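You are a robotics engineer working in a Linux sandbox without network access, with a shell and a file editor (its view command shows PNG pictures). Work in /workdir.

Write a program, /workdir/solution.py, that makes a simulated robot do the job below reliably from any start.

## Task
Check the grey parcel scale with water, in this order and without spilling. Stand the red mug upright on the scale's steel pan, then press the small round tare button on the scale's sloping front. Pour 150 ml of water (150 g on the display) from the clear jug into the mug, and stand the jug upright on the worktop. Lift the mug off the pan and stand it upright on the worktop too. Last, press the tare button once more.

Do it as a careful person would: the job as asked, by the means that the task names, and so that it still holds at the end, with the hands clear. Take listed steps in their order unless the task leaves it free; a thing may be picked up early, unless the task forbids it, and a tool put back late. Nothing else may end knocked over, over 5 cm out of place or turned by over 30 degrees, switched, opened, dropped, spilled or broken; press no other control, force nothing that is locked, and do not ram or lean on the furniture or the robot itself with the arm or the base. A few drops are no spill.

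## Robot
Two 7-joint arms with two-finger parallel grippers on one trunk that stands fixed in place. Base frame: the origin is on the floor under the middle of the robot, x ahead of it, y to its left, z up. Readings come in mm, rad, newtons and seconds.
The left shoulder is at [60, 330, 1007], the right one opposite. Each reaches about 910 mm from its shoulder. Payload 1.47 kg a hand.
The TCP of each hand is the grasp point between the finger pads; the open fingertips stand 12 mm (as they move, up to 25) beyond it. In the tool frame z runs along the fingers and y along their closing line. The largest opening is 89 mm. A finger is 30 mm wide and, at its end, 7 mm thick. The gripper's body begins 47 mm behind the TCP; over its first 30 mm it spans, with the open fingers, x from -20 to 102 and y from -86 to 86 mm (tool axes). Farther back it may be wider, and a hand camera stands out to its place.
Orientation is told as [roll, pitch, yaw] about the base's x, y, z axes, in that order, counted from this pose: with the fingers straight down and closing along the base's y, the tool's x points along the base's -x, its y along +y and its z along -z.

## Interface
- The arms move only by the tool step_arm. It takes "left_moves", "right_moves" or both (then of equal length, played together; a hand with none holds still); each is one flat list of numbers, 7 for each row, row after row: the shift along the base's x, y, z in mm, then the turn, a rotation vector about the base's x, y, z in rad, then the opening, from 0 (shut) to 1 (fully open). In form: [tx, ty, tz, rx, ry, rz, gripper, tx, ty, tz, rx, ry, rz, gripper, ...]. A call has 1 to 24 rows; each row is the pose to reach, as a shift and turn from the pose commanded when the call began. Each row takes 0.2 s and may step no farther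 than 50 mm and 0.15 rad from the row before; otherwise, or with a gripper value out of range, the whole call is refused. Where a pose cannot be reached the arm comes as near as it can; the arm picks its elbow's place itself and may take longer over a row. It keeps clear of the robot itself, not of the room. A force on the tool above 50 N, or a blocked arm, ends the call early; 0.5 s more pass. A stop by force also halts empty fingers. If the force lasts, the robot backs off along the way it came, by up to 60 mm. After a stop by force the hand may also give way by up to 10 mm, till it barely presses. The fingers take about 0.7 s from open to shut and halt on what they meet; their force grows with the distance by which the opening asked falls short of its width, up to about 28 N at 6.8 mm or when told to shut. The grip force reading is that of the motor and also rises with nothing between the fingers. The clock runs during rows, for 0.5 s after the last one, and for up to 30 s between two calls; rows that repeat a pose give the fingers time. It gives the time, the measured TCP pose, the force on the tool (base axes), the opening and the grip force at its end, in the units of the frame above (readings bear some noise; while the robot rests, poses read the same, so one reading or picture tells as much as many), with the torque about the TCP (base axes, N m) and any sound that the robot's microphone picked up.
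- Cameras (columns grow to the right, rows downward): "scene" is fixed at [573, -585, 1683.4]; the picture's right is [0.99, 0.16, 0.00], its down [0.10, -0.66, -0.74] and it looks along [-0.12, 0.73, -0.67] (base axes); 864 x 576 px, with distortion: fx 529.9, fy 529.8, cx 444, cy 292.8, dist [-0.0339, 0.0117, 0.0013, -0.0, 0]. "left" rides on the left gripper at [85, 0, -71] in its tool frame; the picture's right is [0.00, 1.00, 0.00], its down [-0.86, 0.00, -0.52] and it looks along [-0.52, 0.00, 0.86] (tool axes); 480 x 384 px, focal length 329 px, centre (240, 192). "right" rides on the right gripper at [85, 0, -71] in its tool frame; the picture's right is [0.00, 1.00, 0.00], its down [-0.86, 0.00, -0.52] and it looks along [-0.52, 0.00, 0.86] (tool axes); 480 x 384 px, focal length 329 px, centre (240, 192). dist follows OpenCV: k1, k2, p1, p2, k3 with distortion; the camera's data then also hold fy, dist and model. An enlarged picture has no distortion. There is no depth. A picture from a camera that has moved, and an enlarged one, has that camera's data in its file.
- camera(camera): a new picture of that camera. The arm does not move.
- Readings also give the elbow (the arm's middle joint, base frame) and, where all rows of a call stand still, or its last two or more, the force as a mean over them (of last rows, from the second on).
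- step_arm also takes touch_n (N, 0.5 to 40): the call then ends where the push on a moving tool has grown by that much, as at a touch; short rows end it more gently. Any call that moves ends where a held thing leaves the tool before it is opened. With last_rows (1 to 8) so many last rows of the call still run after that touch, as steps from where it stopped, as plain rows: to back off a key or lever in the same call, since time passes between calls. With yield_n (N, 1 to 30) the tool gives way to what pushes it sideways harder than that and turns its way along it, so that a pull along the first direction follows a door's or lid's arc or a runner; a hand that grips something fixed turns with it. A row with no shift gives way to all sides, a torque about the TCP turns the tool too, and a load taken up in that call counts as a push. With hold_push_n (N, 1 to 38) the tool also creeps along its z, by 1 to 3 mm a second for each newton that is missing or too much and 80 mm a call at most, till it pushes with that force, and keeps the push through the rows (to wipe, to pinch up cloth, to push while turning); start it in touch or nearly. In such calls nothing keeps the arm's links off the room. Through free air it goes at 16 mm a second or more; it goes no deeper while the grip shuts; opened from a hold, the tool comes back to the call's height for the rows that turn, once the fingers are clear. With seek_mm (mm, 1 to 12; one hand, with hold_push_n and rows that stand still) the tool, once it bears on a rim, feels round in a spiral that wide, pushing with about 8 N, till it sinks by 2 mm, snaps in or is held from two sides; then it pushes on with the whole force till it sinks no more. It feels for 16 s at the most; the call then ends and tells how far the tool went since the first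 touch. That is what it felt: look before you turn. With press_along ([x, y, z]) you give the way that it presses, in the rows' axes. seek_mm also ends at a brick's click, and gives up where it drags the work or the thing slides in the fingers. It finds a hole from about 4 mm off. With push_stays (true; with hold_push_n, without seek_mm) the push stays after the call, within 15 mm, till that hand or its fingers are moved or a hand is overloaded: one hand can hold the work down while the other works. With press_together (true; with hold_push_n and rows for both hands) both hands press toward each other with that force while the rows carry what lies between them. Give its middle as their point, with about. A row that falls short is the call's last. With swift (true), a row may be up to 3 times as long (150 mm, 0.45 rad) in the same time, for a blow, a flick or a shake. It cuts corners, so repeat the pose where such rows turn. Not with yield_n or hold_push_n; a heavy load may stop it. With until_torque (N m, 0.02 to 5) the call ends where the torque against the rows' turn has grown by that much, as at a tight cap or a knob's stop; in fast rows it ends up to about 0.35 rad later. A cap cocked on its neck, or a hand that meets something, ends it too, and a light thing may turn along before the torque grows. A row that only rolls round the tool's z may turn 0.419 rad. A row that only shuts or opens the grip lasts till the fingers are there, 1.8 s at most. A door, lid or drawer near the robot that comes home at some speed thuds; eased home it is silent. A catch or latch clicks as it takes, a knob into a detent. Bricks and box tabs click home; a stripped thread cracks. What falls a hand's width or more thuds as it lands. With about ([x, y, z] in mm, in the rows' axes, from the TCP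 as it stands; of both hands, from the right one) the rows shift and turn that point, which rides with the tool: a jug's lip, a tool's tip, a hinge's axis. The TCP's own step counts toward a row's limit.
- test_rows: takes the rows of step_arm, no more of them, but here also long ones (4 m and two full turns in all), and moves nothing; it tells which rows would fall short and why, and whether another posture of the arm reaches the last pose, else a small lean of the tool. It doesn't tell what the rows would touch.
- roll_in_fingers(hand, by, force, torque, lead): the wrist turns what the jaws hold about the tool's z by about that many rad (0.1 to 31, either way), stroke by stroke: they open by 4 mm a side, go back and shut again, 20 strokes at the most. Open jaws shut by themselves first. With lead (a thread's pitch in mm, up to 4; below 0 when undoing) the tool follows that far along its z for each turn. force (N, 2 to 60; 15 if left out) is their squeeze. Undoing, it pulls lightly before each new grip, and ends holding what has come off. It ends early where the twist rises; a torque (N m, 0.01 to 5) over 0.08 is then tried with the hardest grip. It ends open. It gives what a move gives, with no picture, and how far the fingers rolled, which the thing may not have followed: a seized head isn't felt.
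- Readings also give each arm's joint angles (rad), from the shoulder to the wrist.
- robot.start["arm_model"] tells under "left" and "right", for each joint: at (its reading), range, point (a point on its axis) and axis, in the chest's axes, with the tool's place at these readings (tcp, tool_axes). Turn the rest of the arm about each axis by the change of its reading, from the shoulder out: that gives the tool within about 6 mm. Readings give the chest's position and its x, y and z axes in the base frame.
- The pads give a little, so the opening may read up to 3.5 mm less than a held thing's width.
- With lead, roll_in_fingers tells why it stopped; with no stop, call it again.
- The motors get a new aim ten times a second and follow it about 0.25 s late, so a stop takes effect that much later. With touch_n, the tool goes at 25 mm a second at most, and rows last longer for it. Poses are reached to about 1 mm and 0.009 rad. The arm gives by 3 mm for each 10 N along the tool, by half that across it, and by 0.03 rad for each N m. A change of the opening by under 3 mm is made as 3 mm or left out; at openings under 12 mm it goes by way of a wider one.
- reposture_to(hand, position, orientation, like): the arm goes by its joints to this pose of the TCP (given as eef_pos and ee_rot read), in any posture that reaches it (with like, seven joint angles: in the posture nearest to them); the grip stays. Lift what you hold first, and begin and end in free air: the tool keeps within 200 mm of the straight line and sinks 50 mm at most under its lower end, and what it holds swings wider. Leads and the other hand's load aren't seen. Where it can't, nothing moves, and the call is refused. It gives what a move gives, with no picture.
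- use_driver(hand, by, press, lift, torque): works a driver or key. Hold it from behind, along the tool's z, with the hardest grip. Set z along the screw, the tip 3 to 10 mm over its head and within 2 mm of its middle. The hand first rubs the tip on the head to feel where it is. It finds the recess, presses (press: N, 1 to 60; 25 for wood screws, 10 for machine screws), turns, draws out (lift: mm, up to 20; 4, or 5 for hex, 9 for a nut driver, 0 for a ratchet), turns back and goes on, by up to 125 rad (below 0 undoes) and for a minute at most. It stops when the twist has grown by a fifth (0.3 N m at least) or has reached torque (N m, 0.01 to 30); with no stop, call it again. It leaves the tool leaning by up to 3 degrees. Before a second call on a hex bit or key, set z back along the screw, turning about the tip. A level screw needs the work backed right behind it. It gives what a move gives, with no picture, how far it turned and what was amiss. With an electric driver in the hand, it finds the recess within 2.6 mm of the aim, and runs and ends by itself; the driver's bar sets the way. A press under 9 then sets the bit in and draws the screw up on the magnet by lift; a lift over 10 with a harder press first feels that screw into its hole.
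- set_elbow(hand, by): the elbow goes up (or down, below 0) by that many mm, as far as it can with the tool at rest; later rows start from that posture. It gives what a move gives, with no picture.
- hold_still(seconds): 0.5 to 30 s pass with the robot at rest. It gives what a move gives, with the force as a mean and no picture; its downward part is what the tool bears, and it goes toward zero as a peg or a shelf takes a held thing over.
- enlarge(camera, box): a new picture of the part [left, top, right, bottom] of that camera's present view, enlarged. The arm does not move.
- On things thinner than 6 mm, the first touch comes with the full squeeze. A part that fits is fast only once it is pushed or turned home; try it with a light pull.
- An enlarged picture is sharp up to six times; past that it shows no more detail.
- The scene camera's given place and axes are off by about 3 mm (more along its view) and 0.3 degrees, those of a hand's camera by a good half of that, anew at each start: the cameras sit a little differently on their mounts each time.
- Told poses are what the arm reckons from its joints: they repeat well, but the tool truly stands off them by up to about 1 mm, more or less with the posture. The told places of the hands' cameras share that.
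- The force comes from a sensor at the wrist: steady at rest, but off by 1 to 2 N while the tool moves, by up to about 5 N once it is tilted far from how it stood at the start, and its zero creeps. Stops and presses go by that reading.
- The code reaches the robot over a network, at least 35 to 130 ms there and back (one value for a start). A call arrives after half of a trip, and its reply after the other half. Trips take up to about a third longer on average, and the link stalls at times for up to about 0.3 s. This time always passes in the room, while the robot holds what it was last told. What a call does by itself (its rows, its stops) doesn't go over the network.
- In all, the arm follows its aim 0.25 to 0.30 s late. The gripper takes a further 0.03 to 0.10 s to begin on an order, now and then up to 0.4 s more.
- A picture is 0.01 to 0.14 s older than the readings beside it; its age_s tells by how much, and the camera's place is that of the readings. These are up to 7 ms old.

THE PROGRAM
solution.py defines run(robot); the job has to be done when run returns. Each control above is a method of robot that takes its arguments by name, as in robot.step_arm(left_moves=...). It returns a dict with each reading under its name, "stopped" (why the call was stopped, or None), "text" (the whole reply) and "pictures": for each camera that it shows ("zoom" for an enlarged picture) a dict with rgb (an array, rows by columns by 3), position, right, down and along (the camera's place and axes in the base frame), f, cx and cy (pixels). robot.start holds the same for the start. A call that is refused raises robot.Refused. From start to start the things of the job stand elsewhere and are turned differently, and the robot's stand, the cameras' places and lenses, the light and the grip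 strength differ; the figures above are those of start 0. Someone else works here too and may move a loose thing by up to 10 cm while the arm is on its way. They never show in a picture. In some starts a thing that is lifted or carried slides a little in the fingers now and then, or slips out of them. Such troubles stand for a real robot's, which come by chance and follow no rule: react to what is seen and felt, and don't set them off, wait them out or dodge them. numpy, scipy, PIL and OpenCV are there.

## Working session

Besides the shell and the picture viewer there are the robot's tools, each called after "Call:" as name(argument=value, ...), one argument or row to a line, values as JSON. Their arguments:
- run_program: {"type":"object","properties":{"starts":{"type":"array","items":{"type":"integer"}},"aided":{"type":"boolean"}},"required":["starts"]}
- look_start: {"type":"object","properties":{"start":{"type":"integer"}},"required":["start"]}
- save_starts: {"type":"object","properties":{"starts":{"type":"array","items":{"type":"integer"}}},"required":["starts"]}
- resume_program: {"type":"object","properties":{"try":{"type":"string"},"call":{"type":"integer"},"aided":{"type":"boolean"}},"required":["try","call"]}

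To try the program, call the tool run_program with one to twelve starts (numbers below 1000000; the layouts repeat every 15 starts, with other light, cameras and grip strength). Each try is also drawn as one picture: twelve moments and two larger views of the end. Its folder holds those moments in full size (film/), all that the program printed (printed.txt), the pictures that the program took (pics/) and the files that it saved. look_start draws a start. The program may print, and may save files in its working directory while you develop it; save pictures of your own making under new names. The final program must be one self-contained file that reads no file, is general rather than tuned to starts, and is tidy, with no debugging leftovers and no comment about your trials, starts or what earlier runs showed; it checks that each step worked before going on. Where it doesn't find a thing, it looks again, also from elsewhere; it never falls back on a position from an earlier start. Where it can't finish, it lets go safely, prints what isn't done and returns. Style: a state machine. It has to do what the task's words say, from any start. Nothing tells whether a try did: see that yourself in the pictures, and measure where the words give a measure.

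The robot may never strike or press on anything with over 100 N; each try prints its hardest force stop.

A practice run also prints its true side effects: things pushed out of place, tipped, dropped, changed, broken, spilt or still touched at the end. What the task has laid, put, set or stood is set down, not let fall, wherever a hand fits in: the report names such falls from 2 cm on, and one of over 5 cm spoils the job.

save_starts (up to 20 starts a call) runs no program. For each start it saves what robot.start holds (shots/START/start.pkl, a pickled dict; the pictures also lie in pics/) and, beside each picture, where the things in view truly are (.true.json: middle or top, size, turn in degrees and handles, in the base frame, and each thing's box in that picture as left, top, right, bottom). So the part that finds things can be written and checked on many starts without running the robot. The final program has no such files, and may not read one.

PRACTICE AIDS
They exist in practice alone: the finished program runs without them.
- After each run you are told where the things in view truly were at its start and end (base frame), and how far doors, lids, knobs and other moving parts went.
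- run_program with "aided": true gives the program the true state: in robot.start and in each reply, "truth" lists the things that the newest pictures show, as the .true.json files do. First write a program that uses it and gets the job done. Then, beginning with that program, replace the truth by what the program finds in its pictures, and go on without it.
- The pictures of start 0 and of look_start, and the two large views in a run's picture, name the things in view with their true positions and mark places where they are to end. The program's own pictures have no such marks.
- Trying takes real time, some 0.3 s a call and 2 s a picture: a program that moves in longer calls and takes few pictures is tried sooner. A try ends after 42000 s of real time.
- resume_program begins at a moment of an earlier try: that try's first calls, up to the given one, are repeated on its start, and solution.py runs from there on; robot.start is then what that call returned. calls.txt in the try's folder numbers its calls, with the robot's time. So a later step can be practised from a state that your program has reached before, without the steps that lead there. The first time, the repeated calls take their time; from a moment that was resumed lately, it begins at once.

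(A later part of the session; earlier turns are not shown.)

Call:
run_program(
  starts=[306,301,310,308,309,312],
  aided=true,
)

```text
start 306: the program ran to its end; ended at 293 s after 212 calls; force stops 0; side effects: none; picture: runs/033_start306/film.png
truly, at the start (base frame, mm): mug middle [579.0, 23.0, 957.0], turned 152.0 degrees; parcel scale pan top [718.0, 322.0, 1015.0], turned -45.0 degrees; parcel scale tare button middle [644.0, 164.0, 974.0], slid to -0.0 (shut 0.0, open 2.0); water jug middle [402.0, 116.0, 1015.0], turned 5.0 degrees; short worktop top [714.0, 120.0, 910.0], turned 45.0 degrees
truly, at the end (base frame, mm): mug middle [577.0, 8.0, 957.0], turned -163.0 degrees; parcel scale pan top [718.0, 322.0, 1015.0], turned -45.0 degrees; parcel scale tare button middle [644.0, 164.0, 974.0], slid to -0.0 (shut 0.0, open 2.0); water jug middle [400.0, 119.0, 1015.0], turned -1.0 degrees; short worktop top [714.0, 120.0, 910.0], turned 45.0 degrees
truly, parts that move: parcel scale tare button slides from 0 (shut) to 2 (open) mm: -0 at the start, -0 to 0.9 on the way, -0 at the end
-9.8 M [ 95.5 420.7  20. ] lip [12.4  3.1 19.9]
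[ 157.8|1077]   v54 display right 145 tilt 86.82  Fz -9.8 M [ 95.5 420.7  20. ] lip [12.4  3.1 19.9]
[ 157.8|1085]   v55 display right 150 tilt 86.82  Fz -9.8 M [ 95.5 420.7  20. ] lip [12.4  3.1 19.9]
[ 162.5|1148] == pour
[ 162.5|1149]   v56 find_held_jug scene [ 499.4  436.8 1087. ] -217 ERR [-5.4  7.8 -7.2] 8.0 deg tilt 61.7 in hand [ -5.1 -11.2  -2.3] bar [ 5.  -6.8  8.3] 0.0s
[ 162.5|1151]   v57 display right 150 tilt 61.70  Fz -9.8 M [ 82.4 -89.5 -10. ] lip [12.4  3.7 30. ]
The display shows 150 g.
[ 162.5|1151] == stand_jug
[ 202.4|1237]    release F [-1.3  1.9  4.9] unladen -0.6 z 916.7
[ 209.8|1246]   v58 find_jug scene [372.7 121.9 906.6] 7 ERR [-3.3  2.5 -3.4] 7.6 deg 0.1s
[ 209.8|1246] == take_mug
[ 209.8|1247]   v59 find_mug scene [ 682.4  297.1 1011.5] -136 ERR [-3.3  1.9 -3.2] 0.0 deg 0.2s
[ 209.8|1269]   reposture left off by 0.03
[ 226.6|1273]    begin left cost 1.5 open 89 pitch 72 heading 0 q [ 0.9  0.4 -1.2  1.2  0.5  1.4 -0.2] cpu 10
[ 227.7|1274]   v60 find_mug left [ 684.3  295.4 1013.5] -136 ERR [-1.4  0.2 -1.2] 0.0 deg 0.1s
[ 227.7|1275]   v61 find_jug scene [373.3 122.  906.9] 7 ERR [-2.7  2.5 -3.1] 7.6 deg 0.1s
[ 231.2|1279]   v62 find_mug left [ 684.9  296.1 1014.8] -136 ERR [-0.8  0.9  0.1] 0.0 deg 0.2s
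[ 234.4|1284]   v63 find_mug scene [ 681.7  297.7 1010.4] -136 ERR [-4.   2.5 -4.3] 0.0 deg 1.4s
[ 240.6|1291]    pick_up weight 4.5 width 78.4 squeeze 28.1 M [-60.   0. -40.] in hand off by [ 1.2 -0.3 -0.1] tilt 0 cpu 2
[ 240.6|1291] == stand_mug
[ 261.6|1322]    release F [-1.1  1.4  1.6] unladen -0.3 z 907.7
[ 268.5|1328]   v64 find_mug left [594.1  12.5 910.1] -163 ERR [-1.1 -1.   0.4] 0.4 deg 0.1s
[ 268.5|1328] == tare
[ 268.5|1329]    refresh_scale [ 715.6  325.3 1014. ] -44.9 lean 0.9 worktop 909.7 scene_error [-1.7 -1.7  0. ] ERR [-2.4  3.3 -1. ] 0.1 cpu 0
[ 270.9|1331]   reposture left off by 0.05
[ 274.0|1333]    begin left cost 0.9 open 0 pitch 59 heading 0 q [ 1.1  0.3 -0.7  1.6 -0.4  1.2 -0.2] cpu 0
[ 274.0|1333]   v65 find_button left [644.9 165.1 972.5] ERR [ 0.9  2.1 -3.5] 0.0s
[ 278.1|1340]   stop: stopped in row 12 (left hand): touch
[ 278.1|1340]    heard: click
[ 289.2|1346]    look_from left cpu 0
[ 289.2|1347]   v66 display left 0 
[ 289.2|1347] == clear
[ 292.8|1351]   v67 find_jug scene [374.7 122.5 909.1] -2 ERR [-1.3  3.1 -0.9] 0.9 deg 0.1s
[ 292.8|1352]   v68 find_mug scene [592.6  15.7 908.4] -163 ERR [-2.6  2.2 -1.3] 0.4 deg 0.2s
The scale is checked.

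start 301: the program ran to its end; ended at 329 s after 226 calls; force stops 0; side effects: none; picture: runs/033_start301/film.png
truly, at the start (base frame, mm): mug middle [619.0, 4.0, 957.0], turned 57.0 degrees; parcel scale pan top [699.0, 341.0, 1015.0], turned -45.0 degrees; parcel scale tare button middle [625.0, 183.0, 974.0], slid to -0.0 (shut 0.0, open 2.0); water jug middle [442.0, 13.0, 1015.0], turned 41.0 degrees
truly, at the end (base frame, mm): mug middle [626.0, -18.0, 957.0], turned -24.0 degrees; parcel scale pan top [699.0, 341.0, 1015.0], turned -45.0 degrees; parcel scale tare button middle [625.0, 183.0, 974.0], slid to -0.0 (shut 0.0, open 2.0); water jug middle [446.0, 15.0, 1015.0], turned 40.0 degrees
truly, parts that move: parcel scale tare button slides from 0 (shut) to 2 (open) mm: -0 at the start, -0 to 1 on the way, -0 at the end
3 M [ 143.2  474.6 -160. ] lip [14.4 -9.5 19.3]
[ 190.5|1087]   v60 display scene 145 tilt 81.01  Fz -10.3 M [ 143.2  474.6 -160. ] lip [14.4 -9.5 19.3]
[ 190.5|1095]   v61 display scene 150 tilt 81.01  Fz -10.3 M [ 143.2  474.6 -160. ] lip [14.4 -9.5 19.3]
[ 196.0|1158] == pour
[ 196.0|1159]   v62 find_held_jug scene [ 485.6  434.8 1078.3] -211 ERR [-0.8 -4.5 -0.9] 2.7 deg tilt 58.0 in hand [ 1.  -5.6  3.2] bar [0.5 4.4 4.7] 0.0s
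[ 196.0|1160]   v63 display scene 150 tilt 57.99  Fz -10.0 M [ 150.7   21.9 -120. ] lip [ 13.7 -11.7  28.6]
The display shows 150 g.
[ 196.0|1160] == stand_jug
[ 233.8|1226]    release F [1.  1.9 2.1] unladen 0.4 z 909.8
[ 240.9|1235]   v64 find_jug scene None 0.1s
[ 250.2|1244]    look_from right cpu 0
[ 250.2|1245]   v65 find_jug right [427.8   1.4 909.2] 40 ERR [ 0.1  1.9 -0.8] 0.1 deg 0.1s
[ 250.2|1245] == take_mug
[ 250.2|1246]   v66 find_mug scene [ 673.   318.6 1011.9] 52 ERR [ 2.   5.3 -2.8] 1.0 deg 0.2s
[ 266.4|1270]    begin left cost 2.0 open 89 pitch 72 heading 0 q [ 0.8  0.2 -0.9  1.3  0.2  1.4 -0.1] cpu 9
[ 267.6|1272]   v67 find_mug left [ 673.   314.1 1013. ] 52 ERR [ 2.   0.8 -1.7] 1.0 deg 0.2s
[ 267.6|1274]   v68 find_jug scene [425.    3.5 904.6] 40 ERR [-2.6  3.9 -5.4] 0.1 deg 0.1s
[ 271.0|1277]   v69 find_mug left [ 673.3  314.2 1014. ] 52 ERR [ 2.3  1.  -0.7] 1.0 deg 0.2s
[ 274.2|1281]   v70 find_mug left [ 673.2  314.4 1014.9] 48 ERR [2.1 1.2 0.2] 3.0 deg 0.2s
[ 279.3|1287]    pick_up weight 4.6 width 77.2 squeeze 28.2 M [ 40. -60.  10.] in hand off by [-1.4 -1.1  1.8] tilt 0 cpu 1
[ 279.3|1287] == stand_mug
[ 301.0|1311]    release F [-1.1 -0.8  2.7] unladen -0.4 z 905.0
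[ 308.2|1317]   v71 find_mug left [610.5 -11.6 909.7] -24 ERR [ 1.9 -1.3 -0. ] 0.0 deg 0.2s
[ 308.2|1317] == tare
[ 308.2|1319]   v72 find_scale scene None 0.4s
[ 308.2|1319]    refresh_scale [ 702.7  343.2 1014.1] -43.8 lean 0.7 worktop 909.0 scene_error [ 0.2 -2.   0. ] ERR [ 3.7  2.2 -0.9] 1.2 cpu 1
[ 313.8|1323]    begin left cost 1.8 open 0 pitch 73 heading 0 q [ 0.9  0.3 -0.6  1.5 -0.1  1.3 -0.9] cpu 0
[ 313.8|1324]   v73 find_button left [626.9 184.  971.1] ERR [ 1.9  2.  -4.9] 0.0s
[ 317.8|1330]   stop: stopped in row 10 (left hand): touch
[ 317.8|1330]    heard: click
[ 323.0|1333]   v74 display scene 0 
[ 323.0|1333] == clear
[ 328.2|1338]   v75 find_jug scene [425.5   7.  905.6] 40 ERR [-2.1  7.5 -4.4] 0.1 deg 0.1s
[ 328.2|1339]   v76 find_mug scene [611.4  -8.1 907.9] -24 ERR [ 2.7  2.2 -1.8] 0.0 deg 0.2s
The scale is checked.

start 310: the program ran to its end; ended at 290 s after 226 calls; force stops 0; side effects: none; picture: runs/033_start310/film.png
truly, at the start (base frame, mm): mug middle [602.0, -80.0, 957.0], turned -99.0 degrees; parcel scale pan top [684.0, 285.0, 1015.0], turned -45.0 degrees; parcel scale tare button middle [611.0, 127.0, 974.0], slid to -0.0 (shut 0.0, open 2.0); water jug middle [388.0, 18.0, 1015.0], turned 102.0 degrees; short worktop top [679.0, 85.0, 910.0], turned 45.0 degrees
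truly, at the end (base frame, mm): mug middle [609.0, -84.0, 957.0], turned -77.0 degrees; parcel scale pan top [684.0, 285.0, 1015.0], turned -45.0 degrees; parcel scale tare button middle [611.0, 127.0, 974.0], slid to -0.0 (shut 0.0, open 2.0); water jug middle [372.0, 9.0, 1015.0], turned 98.0 degrees; short worktop top [679.0, 85.0, 910.0], turned 45.0 degrees
truly, parts that move: parcel scale tare button slides from 0 (shut) to 2 (open) mm: -0 at the start, -0 to 1.4 on the way, -0 at the end
.1  80. ] lip [ 5.6 -1.3 26.9]
[ 141.2| 831]   v65 display scene 150 tilt 83.09  Fz -10.5 M [ 23.8 432.1  80. ] lip [ 5.6 -1.3 26.9]
[ 146.0| 915] == pour
[ 146.0| 918]   v66 find_held_jug scene [ 471.8  375.8 1085.1] -214 ERR [-0.9 -0.3  0.2] 2.4 deg tilt 56.7 in hand [ 2.2  0.2 -0.3] bar [ 0.  -5.6 -6.7] 0.0s
[ 146.0| 920]   v67 display scene 150 tilt 56.74  Fz -10.7 M [-11.8 -34.1  40. ] lip [ 8.   0.1 38.9]
The display shows 150 g.
[ 146.0| 920] == stand_jug
[ 175.9| 977]    release F [-2.4 -1.1  4.9] unladen 0.2 z 906.1
[ 182.7| 989]   v68 find_jug scene None 0.1s
[ 191.3|1001]    look_from right cpu 0
[ 191.3|1002]   v69 find_jug right [374.7 -15.  911.1] -262 ERR [-0.6 -0.2  1.1] 0.2 deg 0.1s
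[ 191.3|1002] == take_mug
[ 191.3|1003]   v70 find_mug scene [ 651.6  257.7 1015. ] -24 ERR [-0.3  2.4  0.3] 2.0 deg 0.2s
[ 195.5|1038]   reposture left off by 0.01
[ 212.1|1042]    begin left cost 1.3 open 89 pitch 60 heading 0 q [ 0.2 -0.1 -0.   1.8 -0.   1.   0. ] cpu 12
[ 213.2|1044]   v71 find_mug left [ 652.9  256.  1013.4] -26 ERR [ 0.9  0.6 -1.3] 0.3 deg 0.3s
[ 213.2|1046]   v72 find_jug scene None 0.1s
[ 216.6|1051]   v73 find_mug left [ 652.8  255.7 1012.5] -26 ERR [ 0.9  0.4 -2.2] 0.3 deg 0.2s
[ 219.6|1056]   v74 find_mug left [ 652.3  256.3 1014.6] -28 ERR [ 0.4  1.  -0.1] 2.0 deg 0.3s
[ 224.5|1066]    pick_up weight 4.8 width 78.8 squeeze 24.6 M [-10. -40. -10.] in hand off by [-0.8 -0.1  1.8] tilt 0 cpu 1
[ 224.5|1066] == stand_mug
[ 248.0|1104]    release F [-0.7  0.1  2.3] unladen 0.1 z 904.2
[ 255.2|1114]   v75 find_mug left [604.4 -66.2 912.5] -77 ERR [-0.3 -0.7  2.8] 0.1 deg 0.2s
[ 255.2|1114] == tare
[ 255.2|1115]    refresh_scale [ 683.5  286.8 1015.3] -44.8 lean 0.7 worktop 910.2 scene_error [0.6 1.9 0. ] ERR [-0.5  1.8  0.3] 0.2 cpu 0
[ 261.4|1122]    begin left cost 0.4 open 0 pitch 59 heading 0 q [ 0.6  0.2  0.   1.6 -0.6  1.3  1.6] cpu 0
[ 261.4|1123]   v76 find_button left [610.8 127.5 974. ] ERR [ 0.8  1.5 -2. ] 0.0s
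[ 265.3|1132]   stop: stopped in row 13 (left hand): touch
[ 265.3|1132]    heard: click
[ 270.8|1136]   v77 display scene 0 
[ 270.8|1136] == clear
[ 276.6|1143]   v78 find_jug scene None 0.1s
[ 280.8|1148]    look_from right cpu 0
[ 280.8|1148]   v79 find_jug right None 0.1s
[ 285.6|1153]    look_from right cpu 0
[ 285.6|1154]   v80 find_jug right [375.1 -13.7 910.3] -262 ERR [-0.2  1.   0.3] 0.2 deg 0.1s
[ 285.6|1155]   v81 find_mug right [605.4 -66.  911.3] -76 ERR [ 0.6 -0.5  1.6] 1.0 deg 0.2s
The scale is checked.

start 308: the program ran to its end; ended at 282 s after 235 calls; force stops 0; side effects: none; picture: runs/033_start308/film.png
truly, at the start (base frame, mm): mug middle [590.0, -65.0, 957.0], turned -154.0 degrees; parcel scale pan top [675.0, 293.0, 1015.0], turned -45.0 degrees; parcel scale tare button middle [602.0, 135.0, 974.0], slid to -0.0 (shut 0.0, open 2.0); water jug middle [399.0, -8.0, 1015.0], turned 112.0 degrees; short worktop top [714.0, 49.0, 910.0], turned 45.0 degrees; parcel scale middle [661.0, 279.0, 1120.0], turned -45.0 degrees
truly, at the end (base frame, mm): mug middle [605.0, -76.0, 957.0], turned -95.0 degrees; parcel scale pan top [675.0, 293.0, 1015.0], turned -45.0 degrees; parcel scale tare button middle [602.0, 135.0, 974.0], slid to -0.0 (shut 0.0, open 2.0); water jug middle [384.0, -20.0, 1015.0], turned 112.0 degrees; short worktop top [714.0, 49.0, 910.0], turned 45.0 degrees
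truly, parts that move: parcel scale tare button slides from 0 (shut) to 2 (open) mm: -0 at the start, -0 to 1.4 on the way, -0 at the end
y scene 145 tilt 83.84  Fz -10.2 M [ 91.6 450.9  50. ] lip [  9.5 -21.4  25.7]
[ 160.6|1038]   v72 display scene 145 tilt 83.84  Fz -10.2 M [ 91.6 450.9  50. ] lip [  9.5 -21.4  25.7]
[ 160.6|1046]   v73 display scene 150 tilt 83.84  Fz -10.2 M [ 91.6 450.9  50. ] lip [  9.5 -21.4  25.7]
[ 165.6|1110] == pour
[ 165.6|1113]   v74 find_held_jug scene [ 469.6  391.4 1083.7] -209 ERR [ 0.   0.4 -0.7] 1.1 deg tilt 57.4 in hand [ 5.4 -1.2 -0.5] bar [ 0.6 -6.2 -3.9] 0.0s
[ 165.6|1114]   v75 display scene 150 tilt 57.44  Fz -10.6 M [ 15.5 -38.2  50. ] lip [  9.9 -16.8  35.7]
The display shows 150 g.
[ 165.6|1114] == stand_jug
[ 195.5|1168]    release F [-2.2 -1.5  5. ] unladen -0.5 z 905.1
[ 202.1|1178]   v76 find_jug scene [391.9 -42.5 910.4] -248 ERR [-1.1 -0.3  0.4] 0.3 deg 0.1s
[ 202.1|1178] == take_mug
[ 202.1|1179]   v77 find_mug scene [ 650.3  269.4 1012.5] -44 ERR [ 1.2  1.5 -2.2] 1.0 deg 0.2s
[ 202.1|1200]   reposture left off by 0.05
[ 213.5|1202]   reposture left off by 0.04
[ 219.3|1207]    begin left cost 1.3 open 89 pitch 60 heading 0 q [ 0.6 -0.2 -0.4  1.8 -0.1  1.   0.1] cpu 10
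[ 220.4|1209]   v78 find_mug left [ 650.7  265.7 1011.1] -44 ERR [ 1.6 -2.2 -3.6] 1.0 deg 0.2s
[ 220.4|1211]   v79 find_jug scene [391.6 -42.2 909.9] -248 ERR [-1.3  0.1 -0.1] 0.3 deg 0.1s
[ 223.8|1214]   v80 find_mug left [ 650.4  266.4 1011.6] -44 ERR [ 1.3 -1.6 -3.1] 1.0 deg 0.2s
[ 226.8|1218]   v81 find_mug left [ 650.3  266.3 1011.7] -44 ERR [ 1.2 -1.7 -3. ] 1.0 deg 0.2s
[ 231.7|1225]    pick_up weight 4.2 width 79.2 squeeze 28.0 M [70. 50. 40.] in hand off by [-1.6  0.9  3.3] tilt 0 cpu 1
[ 231.7|1225] == stand_mug
[ 255.3|1250]    release F [-0.9 -0.1  2.4] unladen 0.3 z 902.8
[ 261.7|1256]   v82 find_mug left [604.5 -60.1 909.3] -92 ERR [-2.1 -3.  -0.4] 3.0 deg 0.2s
[ 261.7|1256] == tare
[ 261.7|1257]    refresh_scale [ 675.   293.1 1012.6] -44.8 lean 0.9 worktop 908.8 scene_error [ 5.3 -1.   0. ] ERR [ 0.   0.1 -2.4] 0.2 cpu 0
[ 267.1|1262]    begin left cost 0.4 open 0 pitch 58 heading 0 q [ 0.9  0.2 -0.3  1.6 -0.5  1.3  0. ] cpu 0
[ 267.1|1262]   v83 find_button left [601.5 134.9 971. ] ERR [-0.5 -0.1 -5. ] 0.0s
[ 271.2|1268]   stop: stopped in row 12 (left hand): touch
[ 271.2|1268]    heard: click
[ 276.5|1271]   v84 display scene 0 
[ 276.5|1271] == clear
[ 281.8|1277]   v85 find_jug scene [391.6 -41.7 909.3] -248 ERR [-1.4  0.6 -0.7] 0.3 deg 0.1s
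[ 281.8|1278]   v86 find_mug scene [605.7 -57.8 908.1] -96 ERR [-1.  -0.7 -1.6] 1.0 deg 0.2s
The scale is checked.

start 309: the program ran to its end; ended at 290 s after 217 calls; force stops 0; side effects: none; picture: runs/033_start309/film.png
truly, at the start (base frame, mm): mug middle [335.0, -79.0, 957.0], turned -153.0 degrees; parcel scale pan top [685.0, 91.0, 1015.0], turned -90.0 degrees; parcel scale tare button middle [521.0, 31.0, 974.0], slid to -0.0 (shut 0.0, open 2.0); water jug middle [314.0, 101.0, 1015.0], turned 22.0 degrees; short worktop top [540.0, -120.0, 910.0], turned 0.0 degrees; parcel scale middle [665.0, 91.0, 1120.0], turned -90.0 degrees
truly, at the end (base frame, mm): mug middle [343.0, -58.0, 957.0], turned 123.0 degrees; parcel scale pan top [685.0, 91.0, 1015.0], turned -90.0 degrees; parcel scale tare button middle [521.0, 31.0, 974.0], slid to -0.0 (shut 0.0, open 2.0); water jug middle [317.0, 101.0, 1015.0], turned 23.0 degrees; short worktop top [540.0, -120.0, 910.0], turned 0.0 degrees
truly, parts that move: parcel scale tare button slides from 0 (shut) to 2 (open) mm: -0 at the start, -0 to 1.6 on the way, -0 at the end
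 156.7| 866]   v54 display right 135 tilt 82.91  Fz -10.1 M [ -7.5 492.4 -40. ] lip [10.8  3.4 22.2]
[ 158.9| 947]   v55 display right 145 tilt 82.91  Fz -9.7 M [ 25.4 467.5 -40. ] lip [10.8  0.1 20.9]
[ 158.9| 952]   v56 display right 150 tilt 82.91  Fz -9.7 M [ 25.4 467.5 -40. ] lip [10.8  0.1 20.9]
[ 162.7|1056] == pour
[ 162.7|1057]   v57 find_held_jug right [ 563.6  294.4 1083.5] -245 ERR [5.  0.7 2.8] 5.1 deg tilt 57.9 in hand [ 1.  -4.2  7.9] bar [ 0.7 12.3  3.2] 0.0s
[ 162.7|1058]   v58 display right 150 tilt 57.94  Fz -9.9 M [ -1.4  22.3 -10. ] lip [11.   1.6 30.3]
The display shows 150 g.
[ 162.7|1058] == stand_jug
[ 198.2|1129]    release F [1.3 3.5 1.3] unladen -0.6 z 922.4
[ 204.3|1139]   v59 find_jug scene [293.5  89.9 910. ] 23 ERR [-1.4 -1.7  0. ] 0.5 deg 0.1s
[ 204.3|1139] == take_mug
[ 204.3|1141]   v60 find_mug scene [ 649.2   95.5 1012.3] -212 ERR [-1.1  2.2 -2.4] 1.0 deg 0.2s
[ 220.6|1171]   reposture left off by 0.06
[ 225.8|1175]    begin left cost 2.6 open 89 pitch 72 heading 0 q [ 1.2  0.4 -1.1  1.1  0.4  1.5  0.1] cpu 10
[ 226.8|1177]   v61 find_mug left [ 649.6   92.8 1013. ] -212 ERR [-0.7 -0.4 -1.7] 1.0 deg 0.2s
[ 226.8|1178]   v62 find_jug scene [293.8  89.8 909.9] 18 ERR [-1.1 -1.8 -0.1] 4.6 deg 0.1s
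[ 230.0|1182]   v63 find_mug left [ 649.9   93.1 1013.6] -212 ERR [-0.4 -0.2 -1.1] 1.0 deg 0.2s
[ 233.0|1187]   v64 find_mug scene [ 648.8   97.9 1010.5] -232 ERR [-1.5  4.7 -4.2] 21.0 deg 0.2s
[ 237.8|1195]    pick_up weight 4.7 width 77.5 squeeze 27.9 M [-40. -10.   0.] in hand off by [ 1.6 -0.6  1.2] tilt 0 cpu 1
[ 237.8|1195] == stand_mug
[ 259.1|1232]    release F [-0.6  2.   2.9] unladen 0.1 z 905.5
[ 265.5|1238]   v65 find_mug left [351.9 -73.6 910.9] -236 ERR [-1.4  0.3  1.2] 1.0 deg 0.2s
[ 265.5|1238] == tare
[ 265.5|1239]    refresh_scale [ 685.3   91.1 1013. ] -90.0 lean 1.0 worktop 909.5 scene_error [6.2 3.1 0. ] ERR [ 0.3  0.1 -2. ] 0.0 cpu 0
[ 272.1|1245]    begin left cost 1.7 open 0 pitch 59 heading 0 q [ 2.1 -0.5 -1.   2.1 -1.   1.2 -1.3] cpu 1
[ 272.1|1245]   v66 find_button left [523.4  31.3 972.8] ERR [ 2.4  0.3 -3.2] 0.0s
[ 276.0|1251]   stop: stopped in row 11 (left hand): touch
[ 276.0|1251]    heard: click
[ 285.4|1256]    look_from left cpu 0
[ 285.4|1257]   v67 display left 0 
[ 285.4|1257] == clear
[ 290.2|1262]   v68 find_jug scene [292.5  90.5 909.4] 23 ERR [-2.4 -1.1 -0.6] 0.1 deg 0.1s
[ 290.2|1263]   v69 find_mug scene [351.2 -75.3 908.9] -236 ERR [-2.1 -1.4 -0.8] 1.0 deg 0.2s
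The scale is checked.

start 312: the program ran to its end; ended at 347 s after 257 calls; force stops 0; side effects: none; picture: runs/033_start312/film.png
truly, at the start (base frame, mm): mug middle [609.0, -90.0, 957.0], turned 109.0 degrees; parcel scale pan top [730.0, 239.0, 1015.0], turned -45.0 degrees; parcel scale tare button middle [657.0, 81.0, 974.0], slid to -0.0 (shut 0.0, open 2.0); water jug middle [412.0, 97.0, 1015.0], turned -132.0 degrees; short worktop top [714.0, 49.0, 910.0], turned 45.0 degrees; parcel scale middle [716.0, 225.0, 1120.0], turned -45.0 degrees
truly, at the end (base frame, mm): mug middle [599.0, -105.0, 957.0], turned 167.0 degrees; parcel scale pan top [730.0, 239.0, 1015.0], turned -45.0 degrees; parcel scale tare button middle [657.0, 81.0, 974.0], slid to -0.0 (shut 0.0, open 2.0); water jug middle [405.0, 101.0, 1015.0], turned -127.0 degrees; short worktop top [714.0, 49.0, 910.0], turned 45.0 degrees
truly, parts that move: parcel scale tare button slides from 0 (shut) to 2 (open) mm: -0 at the start, -0 to 1.1 on the way, -0 at the end
.04  Fz -10.4 M [-237.6  485.    20. ] lip [12.1 -3.9 14.9]
[ 226.9| 971]   v70 display scene 145 tilt 77.04  Fz -10.4 M [-237.6  485.    20. ] lip [12.1 -3.9 14.9]
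[ 226.9| 978]   v71 display scene 145 tilt 77.04  Fz -10.4 M [-237.6  485.    20. ] lip [12.3 -5.4 14.3]
[ 226.9| 987]   v72 display scene 145 tilt 77.04  Fz -10.4 M [-237.6  485.    20. ] lip [12.3 -5.4 14.3]
[ 226.9| 994]   v73 display scene 150 tilt 77.04  Fz -10.4 M [-237.6  485.    20. ] lip [12.1 -3.9 14.9]
[ 232.1|1088] == pour
[ 232.1|1089]   v74 display scene 150 tilt 57.93  Fz -10.3 M [-233.8  122.6   20. ] lip [ 9.9 -7.4 23.7]
The display shows 150 g.
[ 232.1|1089] == stand_jug
[ 260.5|1142]    release F [-0.2 -0.2  3.5] unladen -0.7 z 912.0
[ 267.2|1152]   v75 find_jug scene [419.8 117.5 917. ] -131 ERR [ 0.3 -2.6  7. ] 3.9 deg 0.1s
[ 267.2|1152] == take_mug
[ 272.0|1158]    look_from left cpu 0
[ 272.0|1160]   v76 find_mug left [ 701.9  211.  1013.2] -224 ERR [-1.3  1.7 -1.5] 2.0 deg 1.3s
[ 285.0|1182]    begin left cost 1.7 open 89 pitch 45 heading 0 q [ 0.2 -0.1 -0.1  2.   0.4  0.6 -0.6] cpu 9
[ 286.1|1184]   v77 find_mug left [ 702.1  210.8 1014.6] -228 ERR [-1.1  1.4 -0.1] 2.0 deg 0.2s
[ 286.1|1185]   v78 find_jug scene [419.1 118.4 916.3] -131 ERR [-0.4 -1.7  6.3] 4.5 deg 0.1s
[ 289.4|1189]   v79 find_mug left [ 702.9  210.6 1013.9] -224 ERR [-0.3  1.2 -0.8] 2.0 deg 0.2s
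[ 292.5|1194]   v80 find_mug scene [ 698.1  220.3 1011.4] -232 ERR [-5.1 11.  -3.3] 6.0 deg 0.2s
[ 297.5|1201]    pick_up weight 4.5 width 78.8 squeeze 27.9 M [ 10.  40. -10.] in hand off by [0.7 0.4 0.8] tilt 0 cpu 1
[ 297.5|1201] == stand_mug
[ 319.8|1229]    release F [ 1.5 -1.5  3.5] unladen -0.6 z 905.8
[ 326.6|1235]   v81 find_mug left [ 615.2 -108.9  911. ] -196 ERR [-2.3  0.4  1.3] 2.8 deg 0.2s
[ 326.6|1235] == tare
[ 326.6|1236]    refresh_scale [ 730.7  237.1 1014.8] -43.6 lean 0.8 worktop 909.8 scene_error [-10.5   0.8   0. ] ERR [ 0.7 -1.9 -0.2] 1.4 cpu 0
[ 331.2|1240]    begin left cost 0.4 open 0 pitch 59 heading 0 q [ 0.8  0.5 -0.1  1.1 -0.5  1.5  1.5] cpu 0
[ 331.2|1240]   v82 find_button left [656.1  80.6 974.8] ERR [ 0.1  0.6 -1.2] 0.0s
[ 335.2|1247]   stop: stopped in row 14 (left hand): touch
[ 335.2|1247]    heard: click
[ 341.0|1250]   v83 display scene 0 
[ 341.0|1250] == clear
[ 346.7|1255]   v84 find_jug scene [422.7 112.4 916. ] -131 ERR [ 3.3 -7.8  6. ] 4.0 deg 0.1s
[ 346.7|1256]   v85 find_mug scene [ 618.3 -113.7  910.8] -192 ERR [ 0.8 -4.4  1.1] 1.2 deg 0.2s
The scale is checked.
```

```bash
cd /workdir && sed -n '/== take_jug/,/== stand_jug/p' runs/033_start308/printed.txt | sed 's/Fz.*M \[[^]]*\]//' | cut -c1-190 | awk '!(/display/ && (++n%2))' | head -70
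```

```text
[  95.6| 136] == take_jug
[  95.6| 137]   v22 find_mug scene [ 650.8  269.1 1011.8] -44 ERR [ 1.7  1.2 -2.9] 1.0 deg 0.3s
[ 105.4| 149]    look_from right cpu 0
[ 105.4| 150]   v23 find_jug right [407.4 -31.5 912. ] -248 ERR [-0.6 -1.3  2. ] 0.3 deg 0.1s
[ 111.1| 158]   reposture left off by 0.01
[ 112.7| 160]   reposture left off by 0.05
[ 114.2| 162]   reposture left off by 0.07
[ 117.8| 164]    begin left cost 3.4 open 44 pitch 32 heading 144 q [ 1.1 -0.3  0.3  2.2 -0.9  1.6  2. ] cpu 1
[ 118.9| 167]   v24 find_jug scene [406.6 -29.2 908.9] -248 ERR [-1.3  1.1 -1.1] 0.4 deg 0.1s
[ 118.9| 168]   v25 find_mug scene [ 650.7  269.5 1011.8] -44 ERR [ 1.6  1.5 -2.9] 1.0 deg 0.2s
[ 122.2| 172]   v26 find_jug scene [406.8 -29.3 909. ] -248 ERR [-1.2  0.9 -1. ] 0.2 deg 0.1s
[ 125.2| 177]   v27 find_jug scene [407.2 -30.2 910.4] -249 ERR [-0.8  0.1  0.4] 1.1 deg 0.1s
[ 132.9| 188]    pick_up weight 12.1 width 18.8 squeeze 27.6 M [710. 170.  50.] cpu 1
[ 132.9| 188] == aim
[ 138.1| 197]   v28 find_mug scene [ 650.5  269.2 1011.9] -44 ERR [ 1.4  1.2 -2.8] 1.0 deg 0.2s
[ 140.9| 203]   v29 find_held_jug scene [ 478.2  381.  1104. ] -220 ERR [-2.1 -3.1 -0.3] 1.7 deg tilt 49.0 in hand [ 0.4 -1.6 -5.9] bar [ 2.  -3.1 -2.5] 0.0s
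[ 143.6| 218] == pour
[ 143.6| 222]   v31 find_held_jug scene [ 472.6  396.2 1094.2] -216 ERR [-0.1 -2.2  1.3] 0.7 deg tilt 60.3 in hand [ 0.4 -1.2 -5.5] bar [ 1.9 -2.2 -2.3] 0.0s
[ 143.6| 227]   v32 display scene 0 tilt 60.26   lip [ 7.7 -0.9 34.2]
[ 146.6| 305]   v34 display scene 0 tilt 72.87   lip [ 8.8 -2.4 22.2]
[ 147.5| 335]   v35 find_held_jug scene [ 466.1  400.1 1133.3] -215 ERR [ 1.9  2.2 -0.6] 2.5 deg tilt 74.3 in hand [ 0.9 -1.7 -2.5] bar [ 2.2  2.3 -2.1] 0.0s
[ 148.6| 376]   v37 display scene 0 tilt 74.99   lip [ 6.9  1.  23.1]
[ 149.5| 410]   v38 find_held_jug scene None 0.0s
[ 150.6| 460]   v40 display scene 0 tilt 77.44   lip [  8.7 -23.   25. ]
[ 151.6| 505]   v41 find_held_jug scene None 0.0s
[ 152.6| 560]   v43 display scene 20 tilt 79.90   lip [  9.1 -19.3  23.3]
[ 153.5| 608]   v44 find_held_jug scene [ 468.1  400.6 1163.4] -211 ERR [-0.1  3.7 -1.8] 2.8 deg tilt 82.2 in hand [ 4.9 -2.7 -1.1] bar [ 1.9 -9.8 -1.3] 0.0s
[ 154.6| 665]   v46 display scene 60 tilt 81.89   lip [  9.9 -16.4  24. ]
[ 155.5| 712]   v47 find_held_jug scene None 0.0s
[ 156.6| 773]   v49 display scene 95 tilt 82.82   lip [  9.8 -18.7  25.5]
[ 158.4| 856]   v51 display scene 125 tilt 83.84   lip [ 10.2 -22.   25.1]
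[ 158.4| 871]   v53 display scene 130 tilt 83.84   lip [ 10.  -22.2  25.7]
[ 158.4| 886]   v55 display scene 130 tilt 83.84   lip [ 10.  -22.2  25.7]
[ 158.4| 902]   v57 display scene 130 tilt 83.84   lip [ 10.  -22.2  25.7]
[ 158.4| 916]   v59 display scene 135 tilt 83.84   lip [ 10.  -22.2  25.7]
[ 158.4| 930]   v61 display scene 135 tilt 83.84   lip [ 10.  -22.2  25.7]
[ 160.6| 978]   v63 display scene 140 tilt 83.84   lip [  9.5 -21.4  25.7]
[ 160.6| 991]   v65 display scene 145 tilt 83.84   lip [  9.3 -22.7  26. ]
[ 160.6|1004]   v67 display scene 145 tilt 83.84   lip [  9.5 -21.4  25.7]
[ 160.6|1018]   v69 display scene 145 tilt 83.84   lip [  9.5 -21.4  25.7]
[ 160.6|1031]   v71 display scene 145 tilt 83.84   lip [  9.5 -21.4  25.7]
[ 160.6|1046]   v73 display scene 150 tilt 83.84   lip [  9.5 -21.4  25.7]
[ 165.6|1110] == pour
[ 165.6|1113]   v74 find_held_jug scene [ 469.6  391.4 1083.7] -209 ERR [ 0.   0.4 -0.7] 1.1 deg tilt 57.4 in hand [ 5.4 -1.2 -0.5] bar [ 0.6 -6.2 -3.9] 0.0s
The display shows 150 g.
[ 165.6|1114] == stand_jug
```

```bash
cd /workdir && cat src/i_jug.py src/h_fit.py; for s in 301 306 309 310 312; do echo $s $(grep "begin.*open 44" runs/033_start$s/printed.txt | cut -c15-70); grep " lip " runs/033_start$s/printed.txt | sed 's/.*display [a-z]* \([0-9]*\) tilt \([0-9]*\).*lip/\1g \2°/' | awk 'NR%4==1' | tr -s ' ' | tr '\n' ';'; echo; done
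```

```text
# ---------------------------------------------------------------- finding the jug

SPOUT_ANGLES = np.concatenate([np.arange(-180, -36, 9.0), np.arange(-36, 36, 4.0), np.arange(36, 180, 9.0)])
JUG_RIM = np.array([apply(turn(Z, a), [-JUG_RADIUS - 12.6 * np.exp(-(a / 20) ** 2), 0, JUG_HEIGHT])
                    for a in SPOUT_ANGLES])
SPOUT = JUG_RIM[np.abs(SPOUT_ANGLES) < 30]
MOUTH = np.array([0, 0, JUG_HEIGHT])


def jug_ring(eye):
    return [Curve(circle(JUG_RADIUS, JUG_HEIGHT, 28), "dark line")]


def jug_rim(eye):
    return [Curve(JUG_RIM, "dark line")]


def jug_spout(eye):
    return [Curve(SPOUT, "dark line")]


def find_jug(view, guess, known=True):
    """The jug's pose, by the dark line of its rim, on the same ground as the guess; or None.

    With known, the guess is where the jug was last. Near there it keeps its heading if drops hide the spout's line.
    """
    views, slack, reach = [view], [FREE, FREE, 5, 1, 1, FREE], 130 if known else 420
    # A part of the rim tells no more than that the jug is still where it was.
    part = settle(views, jug_rim, guess, guess, [3, 3, 3, 0, 0, 0], narrowing(4, 2.5, 7), [3, 3, 3, 1, 1, 1])
    if known and part.score > 0.45 and 0.12 < part.share < 0.6 and norm((part.pose - guess)[:3, 3]) < 9:
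        return guess
    fits, spoutless, tries = [], [], min(reach ** 2 // 3, 30000)
    for offset in scatter(views, jug_ring, guess, guess, [reach, reach, 0, 0, 0, 0], tries, 5, reach // 30, MOUTH):
        ring = settle(views, jug_ring, guess, guess, [2, 2, 2, 0, 0, 0], narrowing(5, 3, 3), slack, offset).pose
        ring = grounded(ring, MOUTH, view.eye, guess[2, 3])
        unmoved = known and norm((ring - guess)[:3, 3]) < 35
        turned = variants(ring, ring, np.outer(np.arange(0, 360, 4), [0, 0, 0, 0, 0, 1]))
        spouts = [agreement(views, jug_spout, T, T[None], 3.5, hide=False)[0][0] for T in turned]
        jug = turned[np.argmax(spouts + 0.08 * unmoved * turned[:, :3, 0] @ guess[:3, 0])]
        fit = settle(views, jug_rim, jug, jug, [2, 2, 3, 0, 0, 3], narrowing(4, 2.5, 7), slack)
        score, share = agreement(views, jug_spout, fit.pose, fit.pose[None], 2.5)
        if score[0] > 0.35 and share > 0.5 and fit.score * fit.share > 0.36:
            fits.append(fit)
        elif unmoved:
            spoutless.append(settle(views, jug_rim, ring, ring, [2, 2, 3, 0, 0, 0], narrowing(4, 2.5, 7), slack))
    best = best_fit(fits, 0.42, 0.55) or best_fit(spoutless, 0.44, 0.75)
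    return best and best.pose


def squareness(jug, eye):
    """How squarely (up to 1) an eye looks into the jug's mouth. Through the glass, the rim can't be made out."""
    return unit(eye - apply(jug, MOUTH)) @ jug[:3, 2]


def find_held_jug(view, guess):
    """The pose of the jug in the fingers, which it may have sagged and slid in; or None."""
    frame, views, slack = guess @ shift(HANDLE_BAR), [view], [2, 6, 5, 5, 5, 5]
    fits = [settle(views, jug_rim, guess, frame, [1, 2, 2, 1.2, 1.2, 1.2], narrowing(4, 2.2, 9), slack, offset)
            for offset in scatter(views, jug_rim, guess, frame, [3, 12, 10, 8, 8, 8], 3000, 4, 3, LIP)]
    best = best_fit(fits, 0.56, 0.5)
    return best and best.pose


# ---------------------------------------------------------------- fitting models to pictures

# What a picture shows across a curve: the layer, and how well its values left of, on and right of the curve agree.
SIGNS = {
    "edge": ("brightness", lambda left, on, right: np.tanh(np.ptp([left, on, right], axis=0) / 0.2)),
    "dark line": ("brightness", lambda left, on, right: np.tanh(np.maximum(np.minimum(left, right) - on, -0.02) / 0.1)),
    "dark at left": ("brightness", lambda left, on, right: np.tanh((right - left) / 0.25)),
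    "white at left": ("log green", lambda left, on, right: np.tanh((left - right) / 0.3)),
    "red at left": ("redness", lambda left, on, right: left - right),
    "red rim at right": ("warmth", lambda left, on, right: np.tanh((np.maximum(on, right) - left - 0.02) / 0.12)),
}
FREE = np.inf
EVEN_STRIDES = np.array([0.7548776662, 0.5698402910, *np.sqrt([2, 3, 7, 11])])  # their multiples leave no holes
Curve = collections.namedtuple("Curve", "points sign weight", defaults=(1.0,))
Fit = collections.namedtuple("Fit", "pose score share")


def stroke(a, b, n):
    return np.linspace(a, b, n + 2)[1:-1]


def agreement(views, model, mean, candidates, reach, hide=True):
    """How well (up to 1) the pictures show the model at each of the candidate poses, and what share of it they see.

    model(eye) gives the curves for an eye in the thing's frame. They are chosen for the pose mean, and felt for
    reach mm to either side. With hide, what the robot covers there doesn't count.
    """
    total, seen, whole = np.zeros(len(candidates)), 0.0, 1e-6
    for view in views:
        for points, sign, weight in model(apply(inv(mean), view.eye)):
            layer, measure = SIGNS[sign]
            placed = apply(mean, points)
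            weights = weight * (view.sees(placed, spare=-5) if hide else np.ones(len(points)))
            along = np.gradient(view.project(placed), axis=0)
            width = max(reach * view.pixels_per_mm(placed.mean(0)), 1.3)
            left = width * unit(along[:, ::-1] * [1, -1] + 1e-9)
            pixels = view.project(apply(candidates, points))
            values = measure(*(view.sample(layer, pixels + k * left, width / 2.5) for k in (1, 0, -1)))
            total = total + (values * view.contains(pixels, 2)) @ weights
            seen, whole = seen + weights.sum(), whole + np.sum(weight * np.ones(len(points)))
    return total / max(seen, 0.2 * whole), seen / whole


def variants(start, frame, offsets):
    """The pose start, shifted (mm) along and turned (degrees) about the axes of frame by each row of offsets."""
    moves = np.tile(np.eye(4), (len(offsets), 1, 1))
    moves[:, :3, :3], moves[:, :3, 3] = Rotation.from_rotvec(offsets[:, 3:], degrees=True).as_matrix(), offsets[:, :3]
    return frame @ moves @ inv(frame) @ start


def scatter(views, model, start, frame, extent, count, reach, keep, mark):
    """The best of many offsets within the extent, such that the thing's point mark lies in different places."""
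    offsets = (2 * ((0.5 + np.outer(np.arange(count), EVEN_STRIDES)) % 1) - 1) * extent
    candidates = variants(start, frame, offsets)
    scores, marks = agreement(views, model, start, candidates, reach, hide=False)[0], apply(candidates, mark)
    kept = []
    for _ in range(keep):
        kept.append(scores.argmax())
        scores[norm(marks - marks[kept[-1]], axis=1) < 3 * reach] = -FREE
    return offsets[kept]


def settle(views, model, start, frame, spread, reaches, slack=FREE, offset=np.zeros(6)):
    """The pose near start that agrees best, by a cross-entropy search. It is expected within about slack of start."""
    rng, shape = np.random.default_rng(0), np.diag(np.square(spread, dtype=float))
    # One picture tells least about the place along its line of sight.
    sight = unit(apply(inv(frame), views[0].eye))
    shape[:3, :3] += np.outer(sight, sight) * (spread[2] / max(abs(sight[2]), 0.5)) ** 2
    shape[2, 2] -= spread[2] ** 2 - min(spread[0], spread[2]) ** 2 / 4
    for reach in reaches:
        offsets = np.vstack([offset, rng.multivariate_normal(offset, shape, 120)])
        candidates = variants(start, frame, offsets)
        scores = agreement(views, model, candidates[0], candidates, reach)[0] - 0.01 * ((offsets / slack) ** 2).sum(1)
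        best = offsets[np.argsort(-scores)[:14]]
        offset, shape = best.mean(0), 0.7 * np.cov(best.T) + 0.3 * shape
    found = variants(start, frame, offset[None])
    score, share = agreement(views, model, found[0], found, reaches[-1])
    return Fit(found[0], score[0], share)


def grounded(thing, mark, eye, ground):
    """The pose, slid along the sight of its point mark till it stands on the ground, which tells its distance best."""
    sight = apply(thing, mark) - eye
    return shift(sight * (ground - thing[2, 3]) / min(sight[2], -norm(sight) / 3)) @ thing


def narrowing(first, last, rounds):
    return np.geomspace(first, last, rounds)


def best_fit(fits, least_score, least_share=0.3):
    fits = [fit for fit in fits if fit.score >= least_score and fit.share >= least_share]
    return max(fits, key=lambda fit: fit.score * min(fit.share + 0.4, 1), default=None)


301 begin left cost 2.6 open 44 pitch 14 heading 149 q [
0g 53° [ 8.2 -4.5 77.4];0g 72° [ 8.9 -4.4 22.1];25g 77° [11.8 -5.3 20.7];100g 80° [12.9 -7.1 20.8];135g 81° [ 14.6 -11.4 18.7];140g 81° [14.4 -9.5 19.3];145g 81° [14.4 -9.5 19.3];
306 begin left cost 1.9 open 44 pitch 23 heading 147 q [
0g 53° [11.8 10.5 74.5];0g 75° [ 1.8 -0.2 25.3];0g 79° [ 6.2 -0.8 23. ];55g 84° [10.5 1.1 20.3];125g 86° [11.8 0.8 21.2];145g 86° [12.4 3.1 19.9];150g 61° [12.4 3.7 30. ];
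309 begin left cost 3.6 open 44 pitch 4 heading 113 q [ 1
0g 52° [ 8.8 -5.1 76.8];0g 73° [ 9.5 5.3 21.9];15g 78° [ 8.3 2. 23.6];90g 82° [11.8 1.4 21.3];130g 82° [10.8 3.4 22.2];135g 82° [10.8 3.4 22.2];145g 82° [10.8 0.1 20.9];
310 begin left cost 3.1 open 44 pitch 32 heading 143 q [
0g 48° [ 8. 9.6 85.9];0g 75° [ 7.9 -16.4 23.8];35g 80° [ 8.3 -7.5 24. ];110g 83° [ 6.5 -4.5 25.5];130g 83° [ 5.5 -0.4 26.8];140g 83° [ 5.6 -1.3 26.9];145g 83° [ 5.6 -1.3 26.9];145g 83° [ 5.6 -1.3 26.9];145g 83° [ 5.6 -1.3 26.9];
312 begin left cost 4.3 open 44 pitch 14 heading -115 q [ begin left cost 4.3 open 44 pitch 14 heading -115 q [ begin left cost 4.2 open 44 pitch 14 heading -115 q [ begin left cost 3.2 open 44 pitch 23 heading -115 q [ begin left cost 3.2 open 44 pitch 23 heading -115 q [ begin left cost 3.2 open 44 pitch 23 heading -115 q [
0g 49° [ 8.7 1.4 69.7];20g 73° [11.3 -5.3 13.8];90g 76° [11.1 -3.6 15.4];140g 77° [12.1 -3.9 14.9];140g 77° [12.3 -5.4 14.3];145g 77° [12.3 -5.4 14.3];145g 77° [12.3 -5.4 14.3];
```

```bash
cd /workdir && sed -n '/== take_jug/,/== aim/p' runs/033_start312/printed.txt | cut -c1-150 | head -90
```

```text
[  89.4| 123] == take_jug
[  89.4| 124]   v19 find_mug scene [ 699.   216.8 1014.1] -232 ERR [-4.2  7.5 -0.6] 6.0 deg 0.2s
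[  95.6| 131]    look_from left cpu 0
[  95.6| 132]   v20 find_jug left [427.1 115.4 909.7] -134 ERR [-1.   0.6 -0.3] 1.7 deg 0.1s
[ 103.0| 141]    begin left cost 4.3 open 44 pitch 14 heading -115 q [ 0.7 -1.2 -0.3  3.  -2.3 -0.1  1.9] cpu 1
[ 104.2| 143]   v21 find_jug scene [426.1 114.7 915.5] -137 ERR [-2.  -0.1  5.5] 4.9 deg 0.1s
[ 104.2| 145]   v22 find_mug scene [ 698.1  219.1 1012.4] -232 ERR [-5.1  9.7 -2.3] 6.0 deg 0.2s
taking the jug: the jug has been moved
[ 104.2| 145] == take_jug
[ 104.2| 146]   v23 find_mug scene [ 698.1  219.1 1012.4] -232 ERR [-5.1  9.8 -2.3] 6.0 deg 0.2s
[ 104.2| 149]   reposture left off by 0.03
[ 110.9| 154]    look_from left cpu 0
[ 110.9| 154]   v24 find_jug left [427.4 115.5 909.2] -132 ERR [-0.7  0.7 -0.8] 0.5 deg 0.1s
[ 113.0| 159]   reposture left off by 0.05
[ 116.3| 163]   reposture left off by 0.10
[ 117.9| 163]    begin left cost 4.3 open 44 pitch 14 heading -115 q [ 0.7 -1.2 -0.3  3.  -2.3 -0.1  2. ] cpu 1
[ 119.0| 165]   v25 find_jug scene [426.6 114.1 915.8] -134 ERR [-1.5 -0.7  5.8] 1.8 deg 0.1s
[ 119.0| 166]   v26 find_mug scene [ 698.2  218.8 1012.7] -232 ERR [-5.   9.5 -2. ] 6.0 deg 0.2s
taking the jug: the jug has been moved
[ 119.0| 166] == take_jug
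[ 119.0| 168]   v27 find_mug scene [ 699.   216.1 1014.5] -232 ERR [-4.2  6.8 -0.2] 6.0 deg 0.2s
[ 119.0| 170]   reposture left off by 0.03
[ 125.8| 175]    look_from left cpu 0
[ 125.8| 176]   v28 find_jug left [427.4 115.4 909.2] -132 ERR [-0.7  0.6 -0.8] 0.0 deg 0.1s
[ 127.8| 180]   reposture left off by 0.01
[ 129.6| 182]   reposture left off by 0.02
[ 131.3| 184]   reposture left off by 0.04
[ 133.2| 186]   reposture left off by 0.14
[ 135.7| 187]    begin left cost 4.2 open 44 pitch 14 heading -115 q [ 0.8 -1.2  0.4  2.9  2.4 -0.1 -2. ] cpu 1
[ 136.8| 190]   v29 find_jug scene [426.6 114.1 915.9] -137 ERR [-1.5 -0.8  5.9] 4.6 deg 0.1s
[ 136.8| 191]   v30 find_mug scene [ 698.3  218.5 1012.9] -232 ERR [-4.9  9.1 -1.8] 6.0 deg 0.2s
taking the jug: the jug has been moved
[ 136.8| 191] == take_jug
[ 136.8| 193]   v31 find_mug scene [ 698.2  219.  1012.5] -232 ERR [-5.   9.6 -2.2] 6.0 deg 0.2s
[ 141.5| 198]    look_from left cpu 0
[ 141.5| 198]   v32 find_jug left [426.5 116.3 909.8] -133 ERR [-1.6  1.5 -0.2] 0.9 deg 0.1s
[ 145.4| 203]    begin left cost 3.2 open 44 pitch 23 heading -115 q [ 1.  -1.   0.2  2.8  2.4 -0.4 -2.2] cpu 1
[ 146.5| 206]   v33 find_jug scene [425.6 115.3 915. ] -137 ERR [-2.5  0.4  5. ] 5.1 deg 0.1s
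[ 146.5| 207]   v34 find_mug scene [ 697.9  219.6 1012.1] -232 ERR [-5.3 10.2 -2.6] 6.0 deg 0.2s
taking the jug: the jug has been moved
[ 146.5| 207] == take_jug
[ 146.5| 209]   v35 find_mug scene [ 698.2  218.8 1012.7] -232 ERR [-5.   9.5 -2. ] 6.0 deg 0.2s
[ 150.8| 214]    look_from left cpu 0
[ 150.8| 214]   v36 find_jug left [426.2 116.1 909.9] -133 ERR [-1.8  1.3 -0.1] 0.8 deg 0.1s
[ 154.7| 219]    begin left cost 3.2 open 44 pitch 23 heading -115 q [ 1.  -1.   0.2  2.8  2.4 -0.4 -2.1] cpu 1
[ 155.8| 222]   v37 find_jug scene [426.2 114.5 915.6] -136 ERR [-1.8 -0.3  5.6] 4.3 deg 0.1s
[ 155.8| 223]   v38 find_mug scene [ 698.3  218.4 1012.9] -232 ERR [-4.9  9.1 -1.8] 6.0 deg 0.2s
taking the jug: the jug has been moved
[ 155.8| 223] == take_jug
[ 155.8| 225]   v39 find_mug scene [ 698.2  218.9 1012.6] -232 ERR [-5.   9.6 -2.1] 6.0 deg 0.2s
[ 160.0| 230]    look_from left cpu 0
[ 160.0| 230]   v40 find_jug left [426.1 116.2 909.7] -134 ERR [-2.   1.4 -0.3] 2.2 deg 0.1s
[ 164.0| 235]    begin left cost 3.2 open 44 pitch 23 heading -115 q [ 1.  -1.   0.1  2.8  2.4 -0.4 -2.2] cpu 1
[ 165.1| 237]   v41 find_jug scene [427.5 112.9 916.8] -136 ERR [-0.6 -1.9  6.8] 3.6 deg 0.1s
[ 165.1| 239]   v42 find_mug scene [ 698.1  219.1 1012.5] -232 ERR [-5.1  9.8 -2.2] 6.0 deg 0.2s
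[ 168.1| 243]   v43 find_jug scene [426.9 113.9 916. ] -134 ERR [-1.2 -1.   6. ] 1.9 deg 0.1s
[ 171.2| 248]   v44 find_jug scene [426.6 114.4 915.9] -135 ERR [-1.4 -0.4  5.9] 3.3 deg 0.1s
[ 179.7| 260]    pick_up weight 12.4 width 17.6 squeeze 27.7 M [-280.  560.  -10.] cpu 1
[ 179.7| 260] == aim
```

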